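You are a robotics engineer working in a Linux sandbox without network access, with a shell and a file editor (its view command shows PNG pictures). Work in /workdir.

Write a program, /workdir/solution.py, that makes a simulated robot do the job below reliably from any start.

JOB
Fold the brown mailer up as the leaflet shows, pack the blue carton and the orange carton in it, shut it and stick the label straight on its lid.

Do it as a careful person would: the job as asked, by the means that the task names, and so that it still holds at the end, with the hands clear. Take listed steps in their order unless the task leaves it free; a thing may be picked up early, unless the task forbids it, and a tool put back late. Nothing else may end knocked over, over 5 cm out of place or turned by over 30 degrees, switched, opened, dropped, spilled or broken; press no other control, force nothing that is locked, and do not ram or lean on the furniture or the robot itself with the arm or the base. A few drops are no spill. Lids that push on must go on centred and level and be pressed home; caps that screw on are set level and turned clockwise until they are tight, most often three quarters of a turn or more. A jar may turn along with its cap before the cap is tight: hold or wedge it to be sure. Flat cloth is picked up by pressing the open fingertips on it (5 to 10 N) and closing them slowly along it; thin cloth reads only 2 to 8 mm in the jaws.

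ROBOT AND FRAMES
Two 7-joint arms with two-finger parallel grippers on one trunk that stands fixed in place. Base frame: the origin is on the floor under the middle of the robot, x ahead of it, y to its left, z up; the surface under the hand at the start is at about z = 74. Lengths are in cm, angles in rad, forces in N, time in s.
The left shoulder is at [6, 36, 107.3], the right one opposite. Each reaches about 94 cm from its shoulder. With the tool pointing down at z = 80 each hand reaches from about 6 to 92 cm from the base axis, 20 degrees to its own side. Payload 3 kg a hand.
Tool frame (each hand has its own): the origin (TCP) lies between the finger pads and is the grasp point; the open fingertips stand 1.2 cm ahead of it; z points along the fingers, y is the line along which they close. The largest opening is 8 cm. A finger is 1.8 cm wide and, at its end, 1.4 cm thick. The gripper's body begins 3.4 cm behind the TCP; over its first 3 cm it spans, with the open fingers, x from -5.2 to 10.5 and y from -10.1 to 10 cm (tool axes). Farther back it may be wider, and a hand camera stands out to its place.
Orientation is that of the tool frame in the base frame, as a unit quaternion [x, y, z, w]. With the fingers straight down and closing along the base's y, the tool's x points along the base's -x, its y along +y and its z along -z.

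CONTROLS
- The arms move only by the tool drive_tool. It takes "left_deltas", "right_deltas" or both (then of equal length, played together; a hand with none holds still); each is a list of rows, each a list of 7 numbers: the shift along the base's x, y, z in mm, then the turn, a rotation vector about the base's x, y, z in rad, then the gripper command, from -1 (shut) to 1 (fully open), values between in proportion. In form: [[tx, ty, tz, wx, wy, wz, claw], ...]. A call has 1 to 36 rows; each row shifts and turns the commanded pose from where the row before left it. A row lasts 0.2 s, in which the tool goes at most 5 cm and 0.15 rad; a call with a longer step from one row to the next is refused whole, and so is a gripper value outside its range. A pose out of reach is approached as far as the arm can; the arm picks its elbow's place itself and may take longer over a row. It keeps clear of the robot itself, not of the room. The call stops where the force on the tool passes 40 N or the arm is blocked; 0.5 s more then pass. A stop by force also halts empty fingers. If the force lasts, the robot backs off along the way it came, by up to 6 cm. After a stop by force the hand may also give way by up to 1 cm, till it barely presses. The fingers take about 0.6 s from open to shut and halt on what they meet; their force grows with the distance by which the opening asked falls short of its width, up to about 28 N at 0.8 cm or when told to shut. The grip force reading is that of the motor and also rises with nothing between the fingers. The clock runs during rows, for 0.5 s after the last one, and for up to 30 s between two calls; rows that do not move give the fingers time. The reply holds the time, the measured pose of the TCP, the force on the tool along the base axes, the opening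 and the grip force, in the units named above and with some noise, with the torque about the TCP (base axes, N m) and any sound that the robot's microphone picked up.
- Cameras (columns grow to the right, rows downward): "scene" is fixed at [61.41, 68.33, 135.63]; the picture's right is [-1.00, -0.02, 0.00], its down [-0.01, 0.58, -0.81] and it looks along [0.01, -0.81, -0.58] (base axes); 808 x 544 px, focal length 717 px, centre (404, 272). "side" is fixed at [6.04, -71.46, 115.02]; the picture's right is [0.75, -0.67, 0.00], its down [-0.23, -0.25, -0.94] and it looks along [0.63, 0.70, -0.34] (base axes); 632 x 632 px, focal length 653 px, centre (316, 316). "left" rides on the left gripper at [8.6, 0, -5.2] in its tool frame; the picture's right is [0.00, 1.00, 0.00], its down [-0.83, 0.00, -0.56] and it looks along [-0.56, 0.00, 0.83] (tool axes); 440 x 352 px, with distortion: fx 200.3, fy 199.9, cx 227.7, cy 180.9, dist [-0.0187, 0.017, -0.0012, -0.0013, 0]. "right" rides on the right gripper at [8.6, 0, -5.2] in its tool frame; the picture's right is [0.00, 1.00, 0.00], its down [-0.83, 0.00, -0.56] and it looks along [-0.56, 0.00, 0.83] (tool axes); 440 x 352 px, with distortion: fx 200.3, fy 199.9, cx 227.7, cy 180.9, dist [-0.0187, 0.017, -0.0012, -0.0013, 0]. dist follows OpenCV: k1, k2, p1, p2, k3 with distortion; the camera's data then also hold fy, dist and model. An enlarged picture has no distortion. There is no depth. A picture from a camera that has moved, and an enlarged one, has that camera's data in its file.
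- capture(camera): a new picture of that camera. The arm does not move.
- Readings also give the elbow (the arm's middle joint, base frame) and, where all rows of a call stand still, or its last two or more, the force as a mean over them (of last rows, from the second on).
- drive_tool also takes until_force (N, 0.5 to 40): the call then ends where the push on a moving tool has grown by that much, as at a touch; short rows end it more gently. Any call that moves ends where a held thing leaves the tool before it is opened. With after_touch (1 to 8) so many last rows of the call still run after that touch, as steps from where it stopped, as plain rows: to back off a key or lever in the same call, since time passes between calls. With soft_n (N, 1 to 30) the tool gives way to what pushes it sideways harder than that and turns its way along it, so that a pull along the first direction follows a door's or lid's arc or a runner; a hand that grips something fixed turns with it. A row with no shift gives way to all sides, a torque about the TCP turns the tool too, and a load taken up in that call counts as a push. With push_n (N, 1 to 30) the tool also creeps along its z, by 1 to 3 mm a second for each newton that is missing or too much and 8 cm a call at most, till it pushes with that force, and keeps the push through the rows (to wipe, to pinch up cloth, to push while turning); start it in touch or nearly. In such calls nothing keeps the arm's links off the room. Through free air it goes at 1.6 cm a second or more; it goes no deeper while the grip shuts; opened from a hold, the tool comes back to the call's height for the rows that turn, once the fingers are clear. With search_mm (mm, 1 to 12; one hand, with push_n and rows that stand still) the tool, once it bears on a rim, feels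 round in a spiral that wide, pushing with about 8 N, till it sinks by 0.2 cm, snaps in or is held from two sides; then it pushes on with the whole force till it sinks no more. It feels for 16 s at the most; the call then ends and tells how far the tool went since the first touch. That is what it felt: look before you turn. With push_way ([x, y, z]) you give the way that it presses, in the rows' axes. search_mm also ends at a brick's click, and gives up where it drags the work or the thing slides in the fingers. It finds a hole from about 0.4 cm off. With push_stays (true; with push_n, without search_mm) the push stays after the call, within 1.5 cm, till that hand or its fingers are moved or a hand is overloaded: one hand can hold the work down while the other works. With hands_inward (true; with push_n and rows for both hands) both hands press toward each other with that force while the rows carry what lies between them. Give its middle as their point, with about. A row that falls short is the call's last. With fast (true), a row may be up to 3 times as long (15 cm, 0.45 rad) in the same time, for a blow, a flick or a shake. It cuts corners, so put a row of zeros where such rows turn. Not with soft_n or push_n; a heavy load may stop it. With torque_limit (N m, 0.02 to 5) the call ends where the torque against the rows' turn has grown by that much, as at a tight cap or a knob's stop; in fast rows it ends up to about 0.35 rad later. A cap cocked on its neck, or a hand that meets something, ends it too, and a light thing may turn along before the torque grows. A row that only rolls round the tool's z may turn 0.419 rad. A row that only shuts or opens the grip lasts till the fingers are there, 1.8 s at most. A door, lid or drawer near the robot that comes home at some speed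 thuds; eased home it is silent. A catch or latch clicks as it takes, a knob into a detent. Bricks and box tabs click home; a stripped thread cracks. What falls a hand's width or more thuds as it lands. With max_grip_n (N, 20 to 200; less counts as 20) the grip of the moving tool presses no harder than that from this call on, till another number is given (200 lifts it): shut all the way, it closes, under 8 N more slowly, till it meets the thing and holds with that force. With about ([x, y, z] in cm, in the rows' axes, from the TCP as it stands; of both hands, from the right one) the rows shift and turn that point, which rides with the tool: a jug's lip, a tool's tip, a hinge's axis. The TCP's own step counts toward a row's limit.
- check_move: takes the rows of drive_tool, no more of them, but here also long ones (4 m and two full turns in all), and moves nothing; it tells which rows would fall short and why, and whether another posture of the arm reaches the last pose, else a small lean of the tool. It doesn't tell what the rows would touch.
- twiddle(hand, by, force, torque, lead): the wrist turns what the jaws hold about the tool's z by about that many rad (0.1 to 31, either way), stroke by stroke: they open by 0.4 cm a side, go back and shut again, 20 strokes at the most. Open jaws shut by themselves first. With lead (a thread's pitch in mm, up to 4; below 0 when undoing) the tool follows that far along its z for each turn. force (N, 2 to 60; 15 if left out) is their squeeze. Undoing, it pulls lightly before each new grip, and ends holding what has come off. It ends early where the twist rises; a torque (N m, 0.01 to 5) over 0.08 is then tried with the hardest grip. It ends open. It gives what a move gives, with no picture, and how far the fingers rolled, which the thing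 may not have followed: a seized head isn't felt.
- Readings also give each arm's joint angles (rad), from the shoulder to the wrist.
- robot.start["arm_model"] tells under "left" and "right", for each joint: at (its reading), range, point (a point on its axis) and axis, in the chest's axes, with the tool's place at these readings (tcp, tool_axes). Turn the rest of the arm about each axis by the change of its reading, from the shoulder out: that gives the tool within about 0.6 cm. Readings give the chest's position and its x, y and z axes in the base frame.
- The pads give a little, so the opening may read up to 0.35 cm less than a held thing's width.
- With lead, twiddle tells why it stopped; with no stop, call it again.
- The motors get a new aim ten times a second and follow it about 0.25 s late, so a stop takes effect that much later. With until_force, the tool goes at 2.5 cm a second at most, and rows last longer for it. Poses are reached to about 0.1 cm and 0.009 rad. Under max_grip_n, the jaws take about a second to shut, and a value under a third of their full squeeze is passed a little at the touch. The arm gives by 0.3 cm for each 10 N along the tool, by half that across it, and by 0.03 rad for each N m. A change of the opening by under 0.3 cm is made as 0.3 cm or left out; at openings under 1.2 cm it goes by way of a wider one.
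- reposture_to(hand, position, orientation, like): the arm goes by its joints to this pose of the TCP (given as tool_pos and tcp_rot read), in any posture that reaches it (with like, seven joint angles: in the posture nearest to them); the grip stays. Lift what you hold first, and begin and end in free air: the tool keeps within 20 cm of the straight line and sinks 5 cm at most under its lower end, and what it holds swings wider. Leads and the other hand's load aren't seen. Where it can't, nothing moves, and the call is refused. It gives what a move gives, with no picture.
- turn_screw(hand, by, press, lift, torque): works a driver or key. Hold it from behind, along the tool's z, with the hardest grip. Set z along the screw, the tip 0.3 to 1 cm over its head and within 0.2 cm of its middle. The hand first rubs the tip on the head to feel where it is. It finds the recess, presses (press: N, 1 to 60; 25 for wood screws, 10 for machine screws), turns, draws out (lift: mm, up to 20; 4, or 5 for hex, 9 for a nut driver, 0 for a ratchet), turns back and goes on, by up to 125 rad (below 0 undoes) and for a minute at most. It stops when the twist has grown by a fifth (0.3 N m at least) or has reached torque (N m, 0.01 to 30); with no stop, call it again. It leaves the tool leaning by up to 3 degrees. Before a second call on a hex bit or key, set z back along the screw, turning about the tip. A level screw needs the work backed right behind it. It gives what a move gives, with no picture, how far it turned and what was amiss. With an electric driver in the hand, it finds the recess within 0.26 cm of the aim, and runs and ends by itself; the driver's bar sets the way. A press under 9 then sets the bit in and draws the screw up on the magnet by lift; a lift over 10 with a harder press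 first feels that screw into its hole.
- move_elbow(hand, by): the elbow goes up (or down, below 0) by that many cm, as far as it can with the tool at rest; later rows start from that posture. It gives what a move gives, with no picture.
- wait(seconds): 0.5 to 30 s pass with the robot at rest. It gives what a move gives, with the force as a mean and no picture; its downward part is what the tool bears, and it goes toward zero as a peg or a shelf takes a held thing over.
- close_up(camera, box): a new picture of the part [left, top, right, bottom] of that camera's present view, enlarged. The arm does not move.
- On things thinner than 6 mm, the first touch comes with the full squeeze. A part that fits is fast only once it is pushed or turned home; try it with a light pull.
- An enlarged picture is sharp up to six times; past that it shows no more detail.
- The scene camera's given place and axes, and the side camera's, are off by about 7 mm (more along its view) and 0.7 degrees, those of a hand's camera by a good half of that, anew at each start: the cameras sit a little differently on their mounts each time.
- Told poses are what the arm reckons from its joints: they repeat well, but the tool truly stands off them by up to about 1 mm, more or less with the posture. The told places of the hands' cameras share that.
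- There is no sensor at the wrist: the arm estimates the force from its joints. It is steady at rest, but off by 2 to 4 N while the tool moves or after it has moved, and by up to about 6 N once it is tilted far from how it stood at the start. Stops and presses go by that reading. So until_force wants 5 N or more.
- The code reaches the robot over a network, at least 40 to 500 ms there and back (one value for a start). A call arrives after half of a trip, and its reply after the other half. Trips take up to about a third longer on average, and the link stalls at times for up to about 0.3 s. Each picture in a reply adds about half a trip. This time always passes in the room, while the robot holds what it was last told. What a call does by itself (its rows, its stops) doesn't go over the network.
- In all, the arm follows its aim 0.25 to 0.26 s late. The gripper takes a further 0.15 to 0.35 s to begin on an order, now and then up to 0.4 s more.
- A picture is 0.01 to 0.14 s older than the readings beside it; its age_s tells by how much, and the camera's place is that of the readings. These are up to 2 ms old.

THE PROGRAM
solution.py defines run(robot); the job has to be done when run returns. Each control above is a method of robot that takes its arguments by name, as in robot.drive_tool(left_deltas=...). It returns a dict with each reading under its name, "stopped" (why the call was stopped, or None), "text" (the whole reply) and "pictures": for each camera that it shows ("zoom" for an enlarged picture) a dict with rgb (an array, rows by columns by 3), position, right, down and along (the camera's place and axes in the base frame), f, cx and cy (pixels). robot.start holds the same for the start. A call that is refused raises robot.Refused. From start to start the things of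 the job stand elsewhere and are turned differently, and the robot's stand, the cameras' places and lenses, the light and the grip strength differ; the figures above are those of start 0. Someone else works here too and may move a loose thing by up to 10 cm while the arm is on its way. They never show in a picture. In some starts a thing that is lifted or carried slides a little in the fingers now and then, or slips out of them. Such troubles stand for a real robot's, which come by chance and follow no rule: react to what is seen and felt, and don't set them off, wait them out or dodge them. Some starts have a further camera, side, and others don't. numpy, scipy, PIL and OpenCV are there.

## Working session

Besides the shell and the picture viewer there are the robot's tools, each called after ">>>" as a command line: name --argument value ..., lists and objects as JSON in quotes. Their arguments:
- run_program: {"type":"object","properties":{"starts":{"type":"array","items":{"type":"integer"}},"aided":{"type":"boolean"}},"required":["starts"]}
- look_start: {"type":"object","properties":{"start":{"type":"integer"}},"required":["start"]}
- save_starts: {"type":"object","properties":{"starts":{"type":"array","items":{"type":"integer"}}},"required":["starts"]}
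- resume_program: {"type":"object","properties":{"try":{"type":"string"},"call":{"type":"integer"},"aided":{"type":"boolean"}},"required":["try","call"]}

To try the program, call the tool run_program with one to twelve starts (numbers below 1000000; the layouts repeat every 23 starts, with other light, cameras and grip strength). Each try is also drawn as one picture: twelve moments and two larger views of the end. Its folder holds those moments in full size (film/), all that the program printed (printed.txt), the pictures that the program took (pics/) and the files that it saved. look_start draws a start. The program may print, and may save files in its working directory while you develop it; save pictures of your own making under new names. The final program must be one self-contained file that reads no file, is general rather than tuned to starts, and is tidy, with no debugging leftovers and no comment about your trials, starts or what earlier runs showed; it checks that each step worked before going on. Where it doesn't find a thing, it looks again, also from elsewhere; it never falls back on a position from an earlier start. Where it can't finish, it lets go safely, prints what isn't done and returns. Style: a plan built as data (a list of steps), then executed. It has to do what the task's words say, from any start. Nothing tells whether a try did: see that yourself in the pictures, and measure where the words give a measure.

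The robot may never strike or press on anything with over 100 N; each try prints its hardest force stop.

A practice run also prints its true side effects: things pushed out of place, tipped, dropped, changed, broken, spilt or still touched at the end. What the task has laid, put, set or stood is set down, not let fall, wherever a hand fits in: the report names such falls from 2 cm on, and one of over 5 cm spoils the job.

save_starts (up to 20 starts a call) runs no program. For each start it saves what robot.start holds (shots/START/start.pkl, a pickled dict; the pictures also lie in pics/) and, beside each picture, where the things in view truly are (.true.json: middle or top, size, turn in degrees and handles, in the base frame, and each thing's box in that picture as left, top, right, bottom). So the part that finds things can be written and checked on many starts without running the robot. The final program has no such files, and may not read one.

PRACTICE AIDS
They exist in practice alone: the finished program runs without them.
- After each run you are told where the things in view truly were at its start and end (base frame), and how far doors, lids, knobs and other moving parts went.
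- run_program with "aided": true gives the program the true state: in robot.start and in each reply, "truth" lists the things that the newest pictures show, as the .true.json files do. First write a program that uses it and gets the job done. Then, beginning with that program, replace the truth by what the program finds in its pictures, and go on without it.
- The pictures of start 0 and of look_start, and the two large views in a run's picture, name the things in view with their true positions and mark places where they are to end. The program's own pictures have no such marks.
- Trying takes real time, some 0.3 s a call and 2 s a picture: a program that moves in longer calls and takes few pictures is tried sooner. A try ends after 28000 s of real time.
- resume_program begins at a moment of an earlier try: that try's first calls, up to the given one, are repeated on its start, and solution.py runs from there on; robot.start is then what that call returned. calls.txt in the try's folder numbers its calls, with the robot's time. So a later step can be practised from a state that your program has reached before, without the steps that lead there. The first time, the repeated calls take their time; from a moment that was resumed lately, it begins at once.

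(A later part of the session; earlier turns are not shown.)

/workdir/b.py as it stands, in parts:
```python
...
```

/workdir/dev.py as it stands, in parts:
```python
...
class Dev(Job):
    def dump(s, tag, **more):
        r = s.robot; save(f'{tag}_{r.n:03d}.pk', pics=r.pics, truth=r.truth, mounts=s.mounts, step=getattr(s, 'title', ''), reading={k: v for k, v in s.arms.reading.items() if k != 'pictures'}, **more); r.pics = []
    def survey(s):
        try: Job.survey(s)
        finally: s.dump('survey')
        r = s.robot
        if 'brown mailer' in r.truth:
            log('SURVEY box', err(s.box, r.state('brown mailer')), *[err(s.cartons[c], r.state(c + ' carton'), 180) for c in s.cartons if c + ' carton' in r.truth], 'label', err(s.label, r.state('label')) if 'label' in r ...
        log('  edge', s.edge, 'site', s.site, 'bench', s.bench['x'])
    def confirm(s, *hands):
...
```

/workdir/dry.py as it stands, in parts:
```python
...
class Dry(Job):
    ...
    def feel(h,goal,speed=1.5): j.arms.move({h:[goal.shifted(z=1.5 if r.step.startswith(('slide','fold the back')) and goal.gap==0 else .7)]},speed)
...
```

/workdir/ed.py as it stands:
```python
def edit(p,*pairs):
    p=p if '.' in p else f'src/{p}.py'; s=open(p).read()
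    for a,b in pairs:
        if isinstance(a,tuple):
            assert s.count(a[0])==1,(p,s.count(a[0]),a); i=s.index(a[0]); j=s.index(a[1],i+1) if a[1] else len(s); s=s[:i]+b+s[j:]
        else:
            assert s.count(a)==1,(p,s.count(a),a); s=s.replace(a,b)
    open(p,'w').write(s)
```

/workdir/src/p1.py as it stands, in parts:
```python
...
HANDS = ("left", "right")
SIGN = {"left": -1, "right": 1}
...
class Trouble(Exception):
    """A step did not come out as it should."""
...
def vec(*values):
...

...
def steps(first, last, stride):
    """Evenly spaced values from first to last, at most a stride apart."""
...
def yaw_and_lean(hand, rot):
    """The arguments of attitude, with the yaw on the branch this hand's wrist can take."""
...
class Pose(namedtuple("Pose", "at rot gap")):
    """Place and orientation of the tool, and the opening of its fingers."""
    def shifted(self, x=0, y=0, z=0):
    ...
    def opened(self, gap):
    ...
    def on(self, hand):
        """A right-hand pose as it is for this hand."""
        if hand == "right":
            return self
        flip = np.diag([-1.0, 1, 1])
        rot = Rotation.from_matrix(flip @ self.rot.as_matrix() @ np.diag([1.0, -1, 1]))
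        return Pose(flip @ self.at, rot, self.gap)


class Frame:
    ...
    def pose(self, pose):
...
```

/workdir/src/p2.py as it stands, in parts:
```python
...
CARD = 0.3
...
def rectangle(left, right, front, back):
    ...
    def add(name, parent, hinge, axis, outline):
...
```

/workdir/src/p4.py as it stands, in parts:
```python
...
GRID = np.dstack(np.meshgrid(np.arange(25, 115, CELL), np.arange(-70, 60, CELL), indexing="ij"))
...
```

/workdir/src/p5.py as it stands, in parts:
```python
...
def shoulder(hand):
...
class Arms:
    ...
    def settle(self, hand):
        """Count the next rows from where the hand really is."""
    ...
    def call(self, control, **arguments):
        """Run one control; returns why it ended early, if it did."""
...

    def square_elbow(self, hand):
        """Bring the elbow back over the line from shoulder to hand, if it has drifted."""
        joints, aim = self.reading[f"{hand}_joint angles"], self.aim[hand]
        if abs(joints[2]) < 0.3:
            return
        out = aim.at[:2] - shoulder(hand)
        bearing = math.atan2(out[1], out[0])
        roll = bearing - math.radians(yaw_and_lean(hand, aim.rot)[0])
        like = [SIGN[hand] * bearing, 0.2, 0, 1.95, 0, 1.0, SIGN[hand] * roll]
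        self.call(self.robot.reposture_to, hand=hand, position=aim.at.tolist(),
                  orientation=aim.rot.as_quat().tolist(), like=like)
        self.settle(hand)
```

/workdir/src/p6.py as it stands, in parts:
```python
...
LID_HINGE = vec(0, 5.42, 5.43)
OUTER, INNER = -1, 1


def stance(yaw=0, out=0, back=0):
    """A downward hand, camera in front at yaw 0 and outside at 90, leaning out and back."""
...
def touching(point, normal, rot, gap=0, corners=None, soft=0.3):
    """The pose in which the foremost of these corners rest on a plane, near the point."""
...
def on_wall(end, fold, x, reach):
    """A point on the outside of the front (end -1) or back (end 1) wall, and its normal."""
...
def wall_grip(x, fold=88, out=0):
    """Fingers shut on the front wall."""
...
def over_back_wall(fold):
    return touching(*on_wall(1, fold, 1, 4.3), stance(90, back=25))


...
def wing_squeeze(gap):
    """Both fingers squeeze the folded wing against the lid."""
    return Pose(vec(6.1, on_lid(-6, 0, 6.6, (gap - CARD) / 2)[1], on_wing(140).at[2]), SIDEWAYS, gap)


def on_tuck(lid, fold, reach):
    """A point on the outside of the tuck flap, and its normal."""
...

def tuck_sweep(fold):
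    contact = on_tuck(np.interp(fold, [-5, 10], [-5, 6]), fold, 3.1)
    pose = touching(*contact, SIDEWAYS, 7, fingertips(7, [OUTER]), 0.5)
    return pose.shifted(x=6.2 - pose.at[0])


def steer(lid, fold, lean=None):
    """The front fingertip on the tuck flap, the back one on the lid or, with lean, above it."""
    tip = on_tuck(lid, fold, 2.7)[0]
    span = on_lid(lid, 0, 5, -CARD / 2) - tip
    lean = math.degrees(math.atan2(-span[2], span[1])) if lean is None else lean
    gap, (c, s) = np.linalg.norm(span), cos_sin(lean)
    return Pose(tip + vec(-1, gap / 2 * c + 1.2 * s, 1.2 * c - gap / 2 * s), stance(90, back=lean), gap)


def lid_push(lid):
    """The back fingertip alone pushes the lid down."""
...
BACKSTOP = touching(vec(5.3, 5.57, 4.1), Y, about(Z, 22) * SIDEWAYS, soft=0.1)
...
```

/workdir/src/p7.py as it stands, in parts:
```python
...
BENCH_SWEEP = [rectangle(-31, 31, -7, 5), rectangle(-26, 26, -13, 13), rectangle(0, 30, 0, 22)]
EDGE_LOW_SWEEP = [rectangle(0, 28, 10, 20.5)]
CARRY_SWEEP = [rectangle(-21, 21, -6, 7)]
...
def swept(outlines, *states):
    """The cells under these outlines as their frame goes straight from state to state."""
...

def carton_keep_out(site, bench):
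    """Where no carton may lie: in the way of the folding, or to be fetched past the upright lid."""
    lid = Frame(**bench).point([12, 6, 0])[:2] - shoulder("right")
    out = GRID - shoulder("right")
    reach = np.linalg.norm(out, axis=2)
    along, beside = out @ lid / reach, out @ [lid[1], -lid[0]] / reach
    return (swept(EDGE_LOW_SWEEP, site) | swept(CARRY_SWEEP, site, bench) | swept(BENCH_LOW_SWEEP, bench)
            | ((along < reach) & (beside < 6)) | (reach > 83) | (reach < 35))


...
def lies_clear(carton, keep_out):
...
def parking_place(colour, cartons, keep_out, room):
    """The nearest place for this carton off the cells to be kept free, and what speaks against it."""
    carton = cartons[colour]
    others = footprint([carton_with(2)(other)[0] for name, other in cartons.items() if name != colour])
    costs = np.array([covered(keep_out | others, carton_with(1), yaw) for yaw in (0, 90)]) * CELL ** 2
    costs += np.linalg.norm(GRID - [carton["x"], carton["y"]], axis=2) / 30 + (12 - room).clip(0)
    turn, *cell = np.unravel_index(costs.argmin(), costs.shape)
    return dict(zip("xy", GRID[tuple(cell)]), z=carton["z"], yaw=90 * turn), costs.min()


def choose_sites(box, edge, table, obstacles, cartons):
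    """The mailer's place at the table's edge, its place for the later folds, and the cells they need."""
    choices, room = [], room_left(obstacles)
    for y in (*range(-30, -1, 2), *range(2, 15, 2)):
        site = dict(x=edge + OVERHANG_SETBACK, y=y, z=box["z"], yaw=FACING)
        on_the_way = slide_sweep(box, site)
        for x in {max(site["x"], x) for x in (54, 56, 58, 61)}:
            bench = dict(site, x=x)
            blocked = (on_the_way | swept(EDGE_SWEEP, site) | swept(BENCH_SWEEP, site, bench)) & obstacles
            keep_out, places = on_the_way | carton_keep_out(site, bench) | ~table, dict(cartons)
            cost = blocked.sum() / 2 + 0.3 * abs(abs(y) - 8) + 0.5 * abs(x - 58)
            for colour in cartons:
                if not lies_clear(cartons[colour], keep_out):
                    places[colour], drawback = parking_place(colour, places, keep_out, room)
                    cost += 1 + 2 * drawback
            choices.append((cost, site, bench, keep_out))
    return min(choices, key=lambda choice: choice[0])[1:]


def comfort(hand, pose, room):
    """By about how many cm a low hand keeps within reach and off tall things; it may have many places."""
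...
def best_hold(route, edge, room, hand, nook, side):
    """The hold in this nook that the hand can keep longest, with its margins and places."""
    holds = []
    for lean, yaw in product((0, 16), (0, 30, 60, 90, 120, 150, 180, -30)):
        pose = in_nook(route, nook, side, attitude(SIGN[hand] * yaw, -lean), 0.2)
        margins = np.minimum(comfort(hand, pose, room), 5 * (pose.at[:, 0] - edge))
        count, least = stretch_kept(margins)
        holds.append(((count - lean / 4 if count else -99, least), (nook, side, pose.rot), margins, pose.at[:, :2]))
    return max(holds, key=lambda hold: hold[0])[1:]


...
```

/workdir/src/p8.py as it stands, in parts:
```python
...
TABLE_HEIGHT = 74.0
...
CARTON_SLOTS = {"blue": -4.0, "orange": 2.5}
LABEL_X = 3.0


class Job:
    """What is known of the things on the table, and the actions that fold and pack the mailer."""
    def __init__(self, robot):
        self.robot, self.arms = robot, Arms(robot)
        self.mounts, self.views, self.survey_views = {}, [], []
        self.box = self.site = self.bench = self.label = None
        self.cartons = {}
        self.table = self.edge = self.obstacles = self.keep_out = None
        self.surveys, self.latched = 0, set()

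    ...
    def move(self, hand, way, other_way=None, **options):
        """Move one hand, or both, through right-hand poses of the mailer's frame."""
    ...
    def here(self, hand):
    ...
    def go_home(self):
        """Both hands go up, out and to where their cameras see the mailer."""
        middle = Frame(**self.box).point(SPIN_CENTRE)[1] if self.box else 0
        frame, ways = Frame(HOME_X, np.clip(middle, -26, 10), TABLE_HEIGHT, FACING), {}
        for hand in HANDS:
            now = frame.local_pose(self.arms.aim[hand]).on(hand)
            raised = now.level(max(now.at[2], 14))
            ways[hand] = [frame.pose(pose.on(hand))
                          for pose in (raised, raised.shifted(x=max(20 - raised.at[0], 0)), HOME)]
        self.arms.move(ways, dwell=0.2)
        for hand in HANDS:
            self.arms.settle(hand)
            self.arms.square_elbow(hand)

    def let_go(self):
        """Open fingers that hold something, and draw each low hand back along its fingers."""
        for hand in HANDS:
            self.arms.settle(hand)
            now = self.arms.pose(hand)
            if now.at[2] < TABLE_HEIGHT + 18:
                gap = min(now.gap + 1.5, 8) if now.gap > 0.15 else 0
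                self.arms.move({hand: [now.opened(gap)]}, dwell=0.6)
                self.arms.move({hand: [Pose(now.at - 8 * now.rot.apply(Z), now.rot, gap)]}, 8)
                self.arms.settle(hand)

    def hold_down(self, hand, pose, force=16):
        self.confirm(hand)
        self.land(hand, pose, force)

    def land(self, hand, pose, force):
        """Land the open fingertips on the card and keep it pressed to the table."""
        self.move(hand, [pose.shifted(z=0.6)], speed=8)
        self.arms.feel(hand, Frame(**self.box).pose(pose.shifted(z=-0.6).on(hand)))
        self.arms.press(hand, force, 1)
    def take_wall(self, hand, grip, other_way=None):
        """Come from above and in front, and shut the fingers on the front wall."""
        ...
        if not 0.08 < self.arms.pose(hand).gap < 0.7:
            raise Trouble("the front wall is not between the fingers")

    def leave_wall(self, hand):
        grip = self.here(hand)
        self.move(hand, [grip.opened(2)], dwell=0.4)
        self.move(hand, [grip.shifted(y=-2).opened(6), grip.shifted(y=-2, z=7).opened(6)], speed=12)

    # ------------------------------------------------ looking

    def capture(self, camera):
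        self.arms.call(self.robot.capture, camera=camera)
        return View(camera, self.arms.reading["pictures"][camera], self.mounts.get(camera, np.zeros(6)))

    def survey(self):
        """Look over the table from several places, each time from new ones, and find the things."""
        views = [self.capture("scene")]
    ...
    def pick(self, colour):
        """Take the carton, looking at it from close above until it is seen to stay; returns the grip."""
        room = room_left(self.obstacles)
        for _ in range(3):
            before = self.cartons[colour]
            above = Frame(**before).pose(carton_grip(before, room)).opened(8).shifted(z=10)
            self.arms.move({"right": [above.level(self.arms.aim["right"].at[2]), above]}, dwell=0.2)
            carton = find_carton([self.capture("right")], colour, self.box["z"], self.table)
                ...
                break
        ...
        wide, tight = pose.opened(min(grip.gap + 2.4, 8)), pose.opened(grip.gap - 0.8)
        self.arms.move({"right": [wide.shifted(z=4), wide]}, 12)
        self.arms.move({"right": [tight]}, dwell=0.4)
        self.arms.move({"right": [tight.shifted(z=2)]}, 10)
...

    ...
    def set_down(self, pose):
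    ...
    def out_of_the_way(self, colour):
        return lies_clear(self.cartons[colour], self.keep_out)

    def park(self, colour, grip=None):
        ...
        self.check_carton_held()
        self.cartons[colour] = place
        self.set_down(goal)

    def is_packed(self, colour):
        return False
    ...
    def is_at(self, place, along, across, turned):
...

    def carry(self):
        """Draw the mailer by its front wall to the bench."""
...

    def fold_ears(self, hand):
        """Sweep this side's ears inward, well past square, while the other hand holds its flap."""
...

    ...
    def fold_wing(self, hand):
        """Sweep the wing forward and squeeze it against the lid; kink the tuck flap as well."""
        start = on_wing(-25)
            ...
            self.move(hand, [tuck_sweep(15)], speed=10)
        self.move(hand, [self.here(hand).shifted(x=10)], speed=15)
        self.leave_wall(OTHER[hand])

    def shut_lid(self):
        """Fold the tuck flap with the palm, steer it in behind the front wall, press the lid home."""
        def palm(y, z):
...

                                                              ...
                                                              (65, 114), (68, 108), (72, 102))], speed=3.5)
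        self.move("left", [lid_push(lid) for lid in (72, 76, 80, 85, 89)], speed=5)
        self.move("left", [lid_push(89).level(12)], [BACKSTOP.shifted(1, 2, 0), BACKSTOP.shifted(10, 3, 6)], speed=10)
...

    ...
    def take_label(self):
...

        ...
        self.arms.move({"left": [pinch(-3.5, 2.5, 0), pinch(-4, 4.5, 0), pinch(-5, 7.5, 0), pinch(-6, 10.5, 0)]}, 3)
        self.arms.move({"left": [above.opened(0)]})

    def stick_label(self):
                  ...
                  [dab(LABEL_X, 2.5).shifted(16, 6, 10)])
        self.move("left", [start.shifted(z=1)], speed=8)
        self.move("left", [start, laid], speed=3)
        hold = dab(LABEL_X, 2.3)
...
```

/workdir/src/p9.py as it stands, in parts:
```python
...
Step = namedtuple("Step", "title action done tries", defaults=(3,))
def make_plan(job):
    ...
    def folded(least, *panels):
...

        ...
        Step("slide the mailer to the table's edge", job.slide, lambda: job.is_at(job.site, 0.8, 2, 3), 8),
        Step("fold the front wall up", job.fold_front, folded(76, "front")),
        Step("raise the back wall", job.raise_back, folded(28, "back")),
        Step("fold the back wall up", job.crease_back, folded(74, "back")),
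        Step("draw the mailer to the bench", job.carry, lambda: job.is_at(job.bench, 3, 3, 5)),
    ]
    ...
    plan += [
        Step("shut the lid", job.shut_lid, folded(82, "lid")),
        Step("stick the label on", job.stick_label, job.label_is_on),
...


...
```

```bash
cd /workdir && cat > /tmp/e1.py <<'E'
from ed import edit
edit('p5',("if abs(joints[2]) < 0.3:\n            return\n","if abs(joints[2]) < 0.45:\n            return\n"),
 (("    def square_elbow",None),'''    def square_elbow(self, hand):
        """Bring the elbow back over the line from shoulder to hand, if it has drifted."""
        if abs(self.reading[f"{hand}_joint angles"][2]) > 0.45:
            self.reposture(hand, self.aim[hand])

    def reposture(self, hand, pose):
        out = pose.at[:2] - shoulder(hand)
        bearing = math.atan2(out[1], out[0])
        roll = bearing - math.radians(yaw_and_lean(hand, pose.rot)[0])
        like = [SIGN[hand] * bearing, 0.2, 0, 1.95, 0, 1.0, SIGN[hand] * roll]
        self.call(self.robot.reposture_to, hand=hand, position=pose.at.tolist(),
                  orientation=pose.rot.as_quat().tolist(), like=like)
        self.settle(hand)
'''))
edit('p6',("return touching(*on_wall(1, fold, 1, 4.3), stance(90, back=25))","return touching(*on_wall(1, fold, 4, 4.3), stance(90, back=18))"),
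 (("def tuck_sweep","def steer"),'''def on_tuck_edge(lid, fold):
    """The palm on the tuck flap's free edge; the fingers hold the flap until it has a kink."""
    rot = stance(90, back=-lid - np.interp(fold, [0, KINK, 60, 90], [0, KINK, 20, 12]))
    edge = on_tuck(lid, fold, 4.75)[0] - on_tuck(lid, fold, 0)[1] * CARD / 2 - X
    return Pose(edge + rot.apply(Z) * np.interp(fold, [KINK - 10, KINK + 10], [3.25, 3.6]), rot, 8)


'''),("OUTER, INNER = -1, 1\n","OUTER, INNER = -1, 1\nKINK = 34\n"))
edit('p7',("margins = np.minimum(comfort(hand, pose, room), 5 * (pose.at[:, 0] - edge))","margins = np.minimum(comfort(hand, pose, room), 5 * (pose.at[:, 0] - edge + 0.4))"),
 ("(count - lean / 4 if count else -99, least)","(count - lean if count else -99, least)"),
 ("for x in (54, 56, 58, 61)}","for x in (57, 58.5, 61)}"),
 ("+ (12 - room).clip(0)\n","+ (12 - room).clip(0)\n    costs += 5 * (np.linalg.norm(GRID - shoulder(\"right\"), axis=2) - 75).clip(0)\n"),
 ("swept(BENCH_SWEEP, site, bench)) & obstacles","swept(BENCH_SWEEP, site, bench)\n                       | swept(CLOSING_SWEEP, closing_place(bench))) & obstacles"),
 ("EDGE_LOW_SWEEP =","CLOSING_SWEEP = [rectangle(-11, 11, -13, 13), rectangle(0, 30, 0, 22)]\nEDGE_LOW_SWEEP ="),
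 ("def carton_keep_out",'''def closing_place(bench):
    """The place nearest to the bench at which the left hand reaches over the upright lid."""
    return dict(bench, y=max(bench["y"], -10))


def carton_keep_out'''))
edit('p8',("self.surveys, self.latched = 0, set()","self.surveys, self.parked, self.latched = 0, set(), set()"),
 (("        self.arms.move(ways, dwell=0.2)\n        for hand in HANDS:","    def hold_down"),'''        try:
            self.arms.move(ways, dwell=0.2)
        except Trouble:
            self.let_go()
            for hand in HANDS:
                self.arms.reposture(hand, ways[hand][-1])
            self.arms.move({hand: way[-1:] for hand, way in ways.items()}, dwell=0.2)
        for hand in HANDS:
            self.arms.settle(hand)
            self.arms.square_elbow(hand)

    def let_go(self):
        """Open fingers that hold something, and draw each low hand back along its fingers."""
        for hand in HANDS:
            self.arms.settle(hand)
            now = self.arms.pose(hand)
            if now.at[2] < TABLE_HEIGHT + 18:
                gap = min(now.gap + 1.5, 8) if now.gap > 0.15 else 0
                with suppress(Trouble):
                    self.arms.move({hand: [now.opened(gap)]}, dwell=0.6)
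                    self.arms.move({hand: [Pose(now.at - 8 * now.rot.apply(Z), now.rot, gap)]}, 8)
                self.arms.settle(hand)

'''),
 (("    def leave_wall","    # ------------------------------------------------ looking"),'''    def leave_wall(self, hand):
        grip = self.here(hand).opened(2)
        self.move(hand, [grip], dwell=0.4)
        self.move(hand, [grip.shifted(y=-0.3, z=3.2), grip.shifted(y=-2, z=7)], speed=12)

'''),
 (("        self.arms.move({\"right\": [wide.shifted(z=4), wide]}, 12)","        self.arms.move({\"right\": [tight]}"),'''        self.arms.move({"right": [wide.shifted(z=1.8)]}, 12)
        if self.arms.feel("right", wide, 2.5):
            raise Trouble("a finger has landed on the carton")
        self.capture("right")
'''),
 ("return lies_clear(self.cartons[colour], self.keep_out)","return colour in self.parked or lies_clear(self.cartons[colour], self.keep_out)"),
 ("        self.cartons[colour] = place\n        self.set_down(goal)\n","        self.cartons[colour] = place\n        self.set_down(goal)\n        self.parked.add(colour)\n"),
 (("    def carry(self)","    def fold_ears"),'''    def carry(self, place):
        """Draw the mailer along by its front wall."""
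        grip = wall_grip(3, self.box["front"])
        self.take_wall("right", grip)
        self.move("right", [grip.shifted(z=0.3)], speed=5)
        self.box.update(place)
        self.move("right", [grip.shifted(z=0.3), grip], speed=10, spin=20)
        self.leave_wall("right")

'''),
 ("against the lid; kink the tuck flap as well.","against the lid."),
 (("        if hand == \"right\":\n            start = tuck_sweep","        self.move(hand, [self.here(hand).shifted(x=10)]"),""),
 (("    def shut_lid","        self.move(\"left\", [lid_push(lid) for"),'''    def fold_tuck(self):
        """Kink the tuck flap between the fingers, then fold it down with the palm."""
        fold = self.box.get("tuck", 0)
        start = on_tuck_edge(self.box.get("lid", 0), fold).shifted(z=0.1)
        self.move("left", [start.shifted(x=10, z=7), start.shifted(z=7)])
        self.confirm("left")
        self.move("left", [start], speed=8)
        if fold < KINK - 6:
            self.move("left", [start.opened(0)], dwell=0.2)
            self.move("left", [on_tuck_edge(3, angle).opened(0) for angle in steps(fold, KINK, 9)], speed=4, spin=20)
            self.move("left", [on_tuck_edge(3, KINK)], dwell=0.6)
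        self.box.update(lid=2, tuck=48)
        self.move("left", [on_tuck_edge(3, angle) for angle in steps(max(fold, KINK), 90, 9)], speed=4, dwell=1.6)
        self.move("left", [*(on_tuck_edge(3, angle) for angle in (75, 60, 45)), on_tuck_edge(3, 45).shifted(z=7)],
                  speed=10)

    def shut_lid(self):
        """Steer the tuck flap in behind the front wall, against a backstop, and press the lid home."""
        lid, fold = self.box["lid"], self.box["tuck"] - 3
        marks = [(lid + 12 * share ** 1.5, fold + (84 - fold) * share) for share in steps(0, 1, 0.34)]
        marks += [(angle, 85) for angle in range(18, 43, 6) if angle > lid + 14]
        way = [steer(*mark, np.interp(mark[0], [0, 30], [10, 20])) for mark in marks]
        self.move("left", [way[0].shifted(8, 0.5, 5), way[0].shifted(0, 0.5, 4.2)],
                  [Pose(vec(26, 10, 18), stance(0, 20), 0), BACKSTOP.shifted(8, 3, 3), BACKSTOP.shifted(1, 2, 0)])
        self.confirm("left")
        self.box.update(lid=90, tuck=90)
        self.move("left", way, [BACKSTOP.shifted(1, 2, 0)] * min(len(way) - 1, 4) + [BACKSTOP], speed=6)
        self.move("left", [steer(angle, tuck) for angle, tuck in TUCKING if angle > marks[-1][0]], speed=3.5)
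'''),
 ("LABEL_X = 3.0\n","LABEL_X = 3.0\nTUCKING = ((46, 87), (50, 90), (54, 98), (58, 107), (62, 114), (65, 114), (68, 108), (72, 102))\n"),
 ("        self.arms.move({\"left\": [above.opened(0)]})\n","        self.arms.move({\"left\": [above.opened(0)]}, dwell=0.4)\n        self.capture(\"left\")\n"),
 ("        self.move(\"left\", [start.shifted(z=1)], speed=8)\n","        self.confirm(\"left\", \"right\")\n        self.move(\"left\", [start.shifted(z=1)], speed=8)\n"),
)
edit('p9',("folded(76, \"front\")","folded(72, \"front\")"),
 ("job.carry, lambda: job.is_at(job.bench, 3, 3, 5))","lambda: job.carry(job.bench), lambda: job.is_at(job.bench, 2, 3, 5))"),
 ("        Step(\"shut the lid\"","        Step(\"draw the mailer to the middle\", lambda: job.carry(closing_place(job.bench)),\n             lambda: job.is_at(closing_place(job.bench), 3, 3, 7)),\n        Step(\"fold the tuck flap\", job.fold_tuck, folded(38, \"tuck\")),\n        Step(\"shut the lid\""))
edit('dev.py',("    def survey(s):","""    def capture(s, camera):
        t0 = s.robot.t; view = Job.capture(s, camera)
        if sys._getframe(1).f_code.co_name in ('pick', 'take_label', 'stick_label'): s.dump('cap', expected=dict(s.box), cartons=s.cartons, label=s.label, t0=t0, where=sys._getframe(1).f_code.co_name)
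        return view
    def survey(s):"""))
E
PYTHONPATH=. python3 /tmp/e1.py && python3 b.py && time python3 t21.py
```

```text
0 site 51,-8 bench 58 t=46 [0, 1, 1] blocked 3 [(62, -42), (51, -36)]
1 site 46,2 bench 57 t=40 [1, 0, 1] blocked 0 [(64, -31), (74, -24)]
2 site 50,-8 bench 58 t=64 [1, 1, 1] blocked 0 [(78, -30), (58, -42)]
3 site 51,8 bench 58 t=63 [1, 0, 2] blocked 0 [(76, -19), (74, -33)]
4 site 46,-8 bench 57 t=47 [0, 1, 1] blocked 0 [(72, -37), (56, -42)]
5 site 51,-24 bench 58 t=62 [1, 1, 1] blocked 0 [(80, -48), (51, -50)]
6 site 56,-10 bench 58 t=64 [1, 1, 1] blocked 0 [(81, -36), (68, -42)]
7 site 50,-8 bench 58 t=22 [0, 0, 1] blocked 0 [(77, -36), (78, -45)]
8 site 56,2 bench 58 t=25 [0, 0, 1] blocked 0 [(68, -36), (58, -34)]
9 site 51,-24 bench 58 t=101 [1, 1, 3] blocked 5 [(50, -50), (80, -48)]
10 site 56,10 bench 58 t=43 [0, 0, 2] blocked 0 [(62, -26), (76, -23)]
11 site 51,-8 bench 58 t=64 [1, 0, 2] blocked 0 [(76, -33), (69, -42)]
12 site 51,-14 bench 57 t=46 [0, 1, 1] blocked 0 [(64, -46), (80, -35)]
13 site 51,-12 bench 58 t=83 [1, 1, 2] blocked 0 [(51, -38), (70, -44)]
14 site 56,-8 bench 58 t=79 [1, 1, 2] blocked 0 [(80, -28), (57, -42)]
15 site 46,-4 bench 57 t=80 [1, 1, 2] blocked 164 [(48, -29), (64, -36)]
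16 site 46,-14 bench 57 t=82 [1, 1, 2] blocked 13 [(70, -40), (48, -41)]
17 site 56,6 bench 58 t=56 [0, 1, 2] blocked 0 [(59, -31), (70, -26)]
18 site 61,8 bench 61 t=78 [0, 1, 3] blocked 0 [(68, -27), (80, -24)]
19 site 46,-26 bench 58 t=68 [1, 1, 1] blocked 16 [(80, -50), (44, -50)]
20 site 51,-8 bench 58 t=62 [1, 1, 1] blocked 0 [(65, -41), (76, -38)]
21 site 56,-8 bench 57 t=24 [0, 0, 1] blocked 0 [(66, -45), (78, -45)]
22 site 51,8 bench 58 t=45 [0, 0, 2] blocked 0 [(75, -34), (55, -31)]
real	0m23.533s
user	0m23.401s
sys	0m0.318s
```

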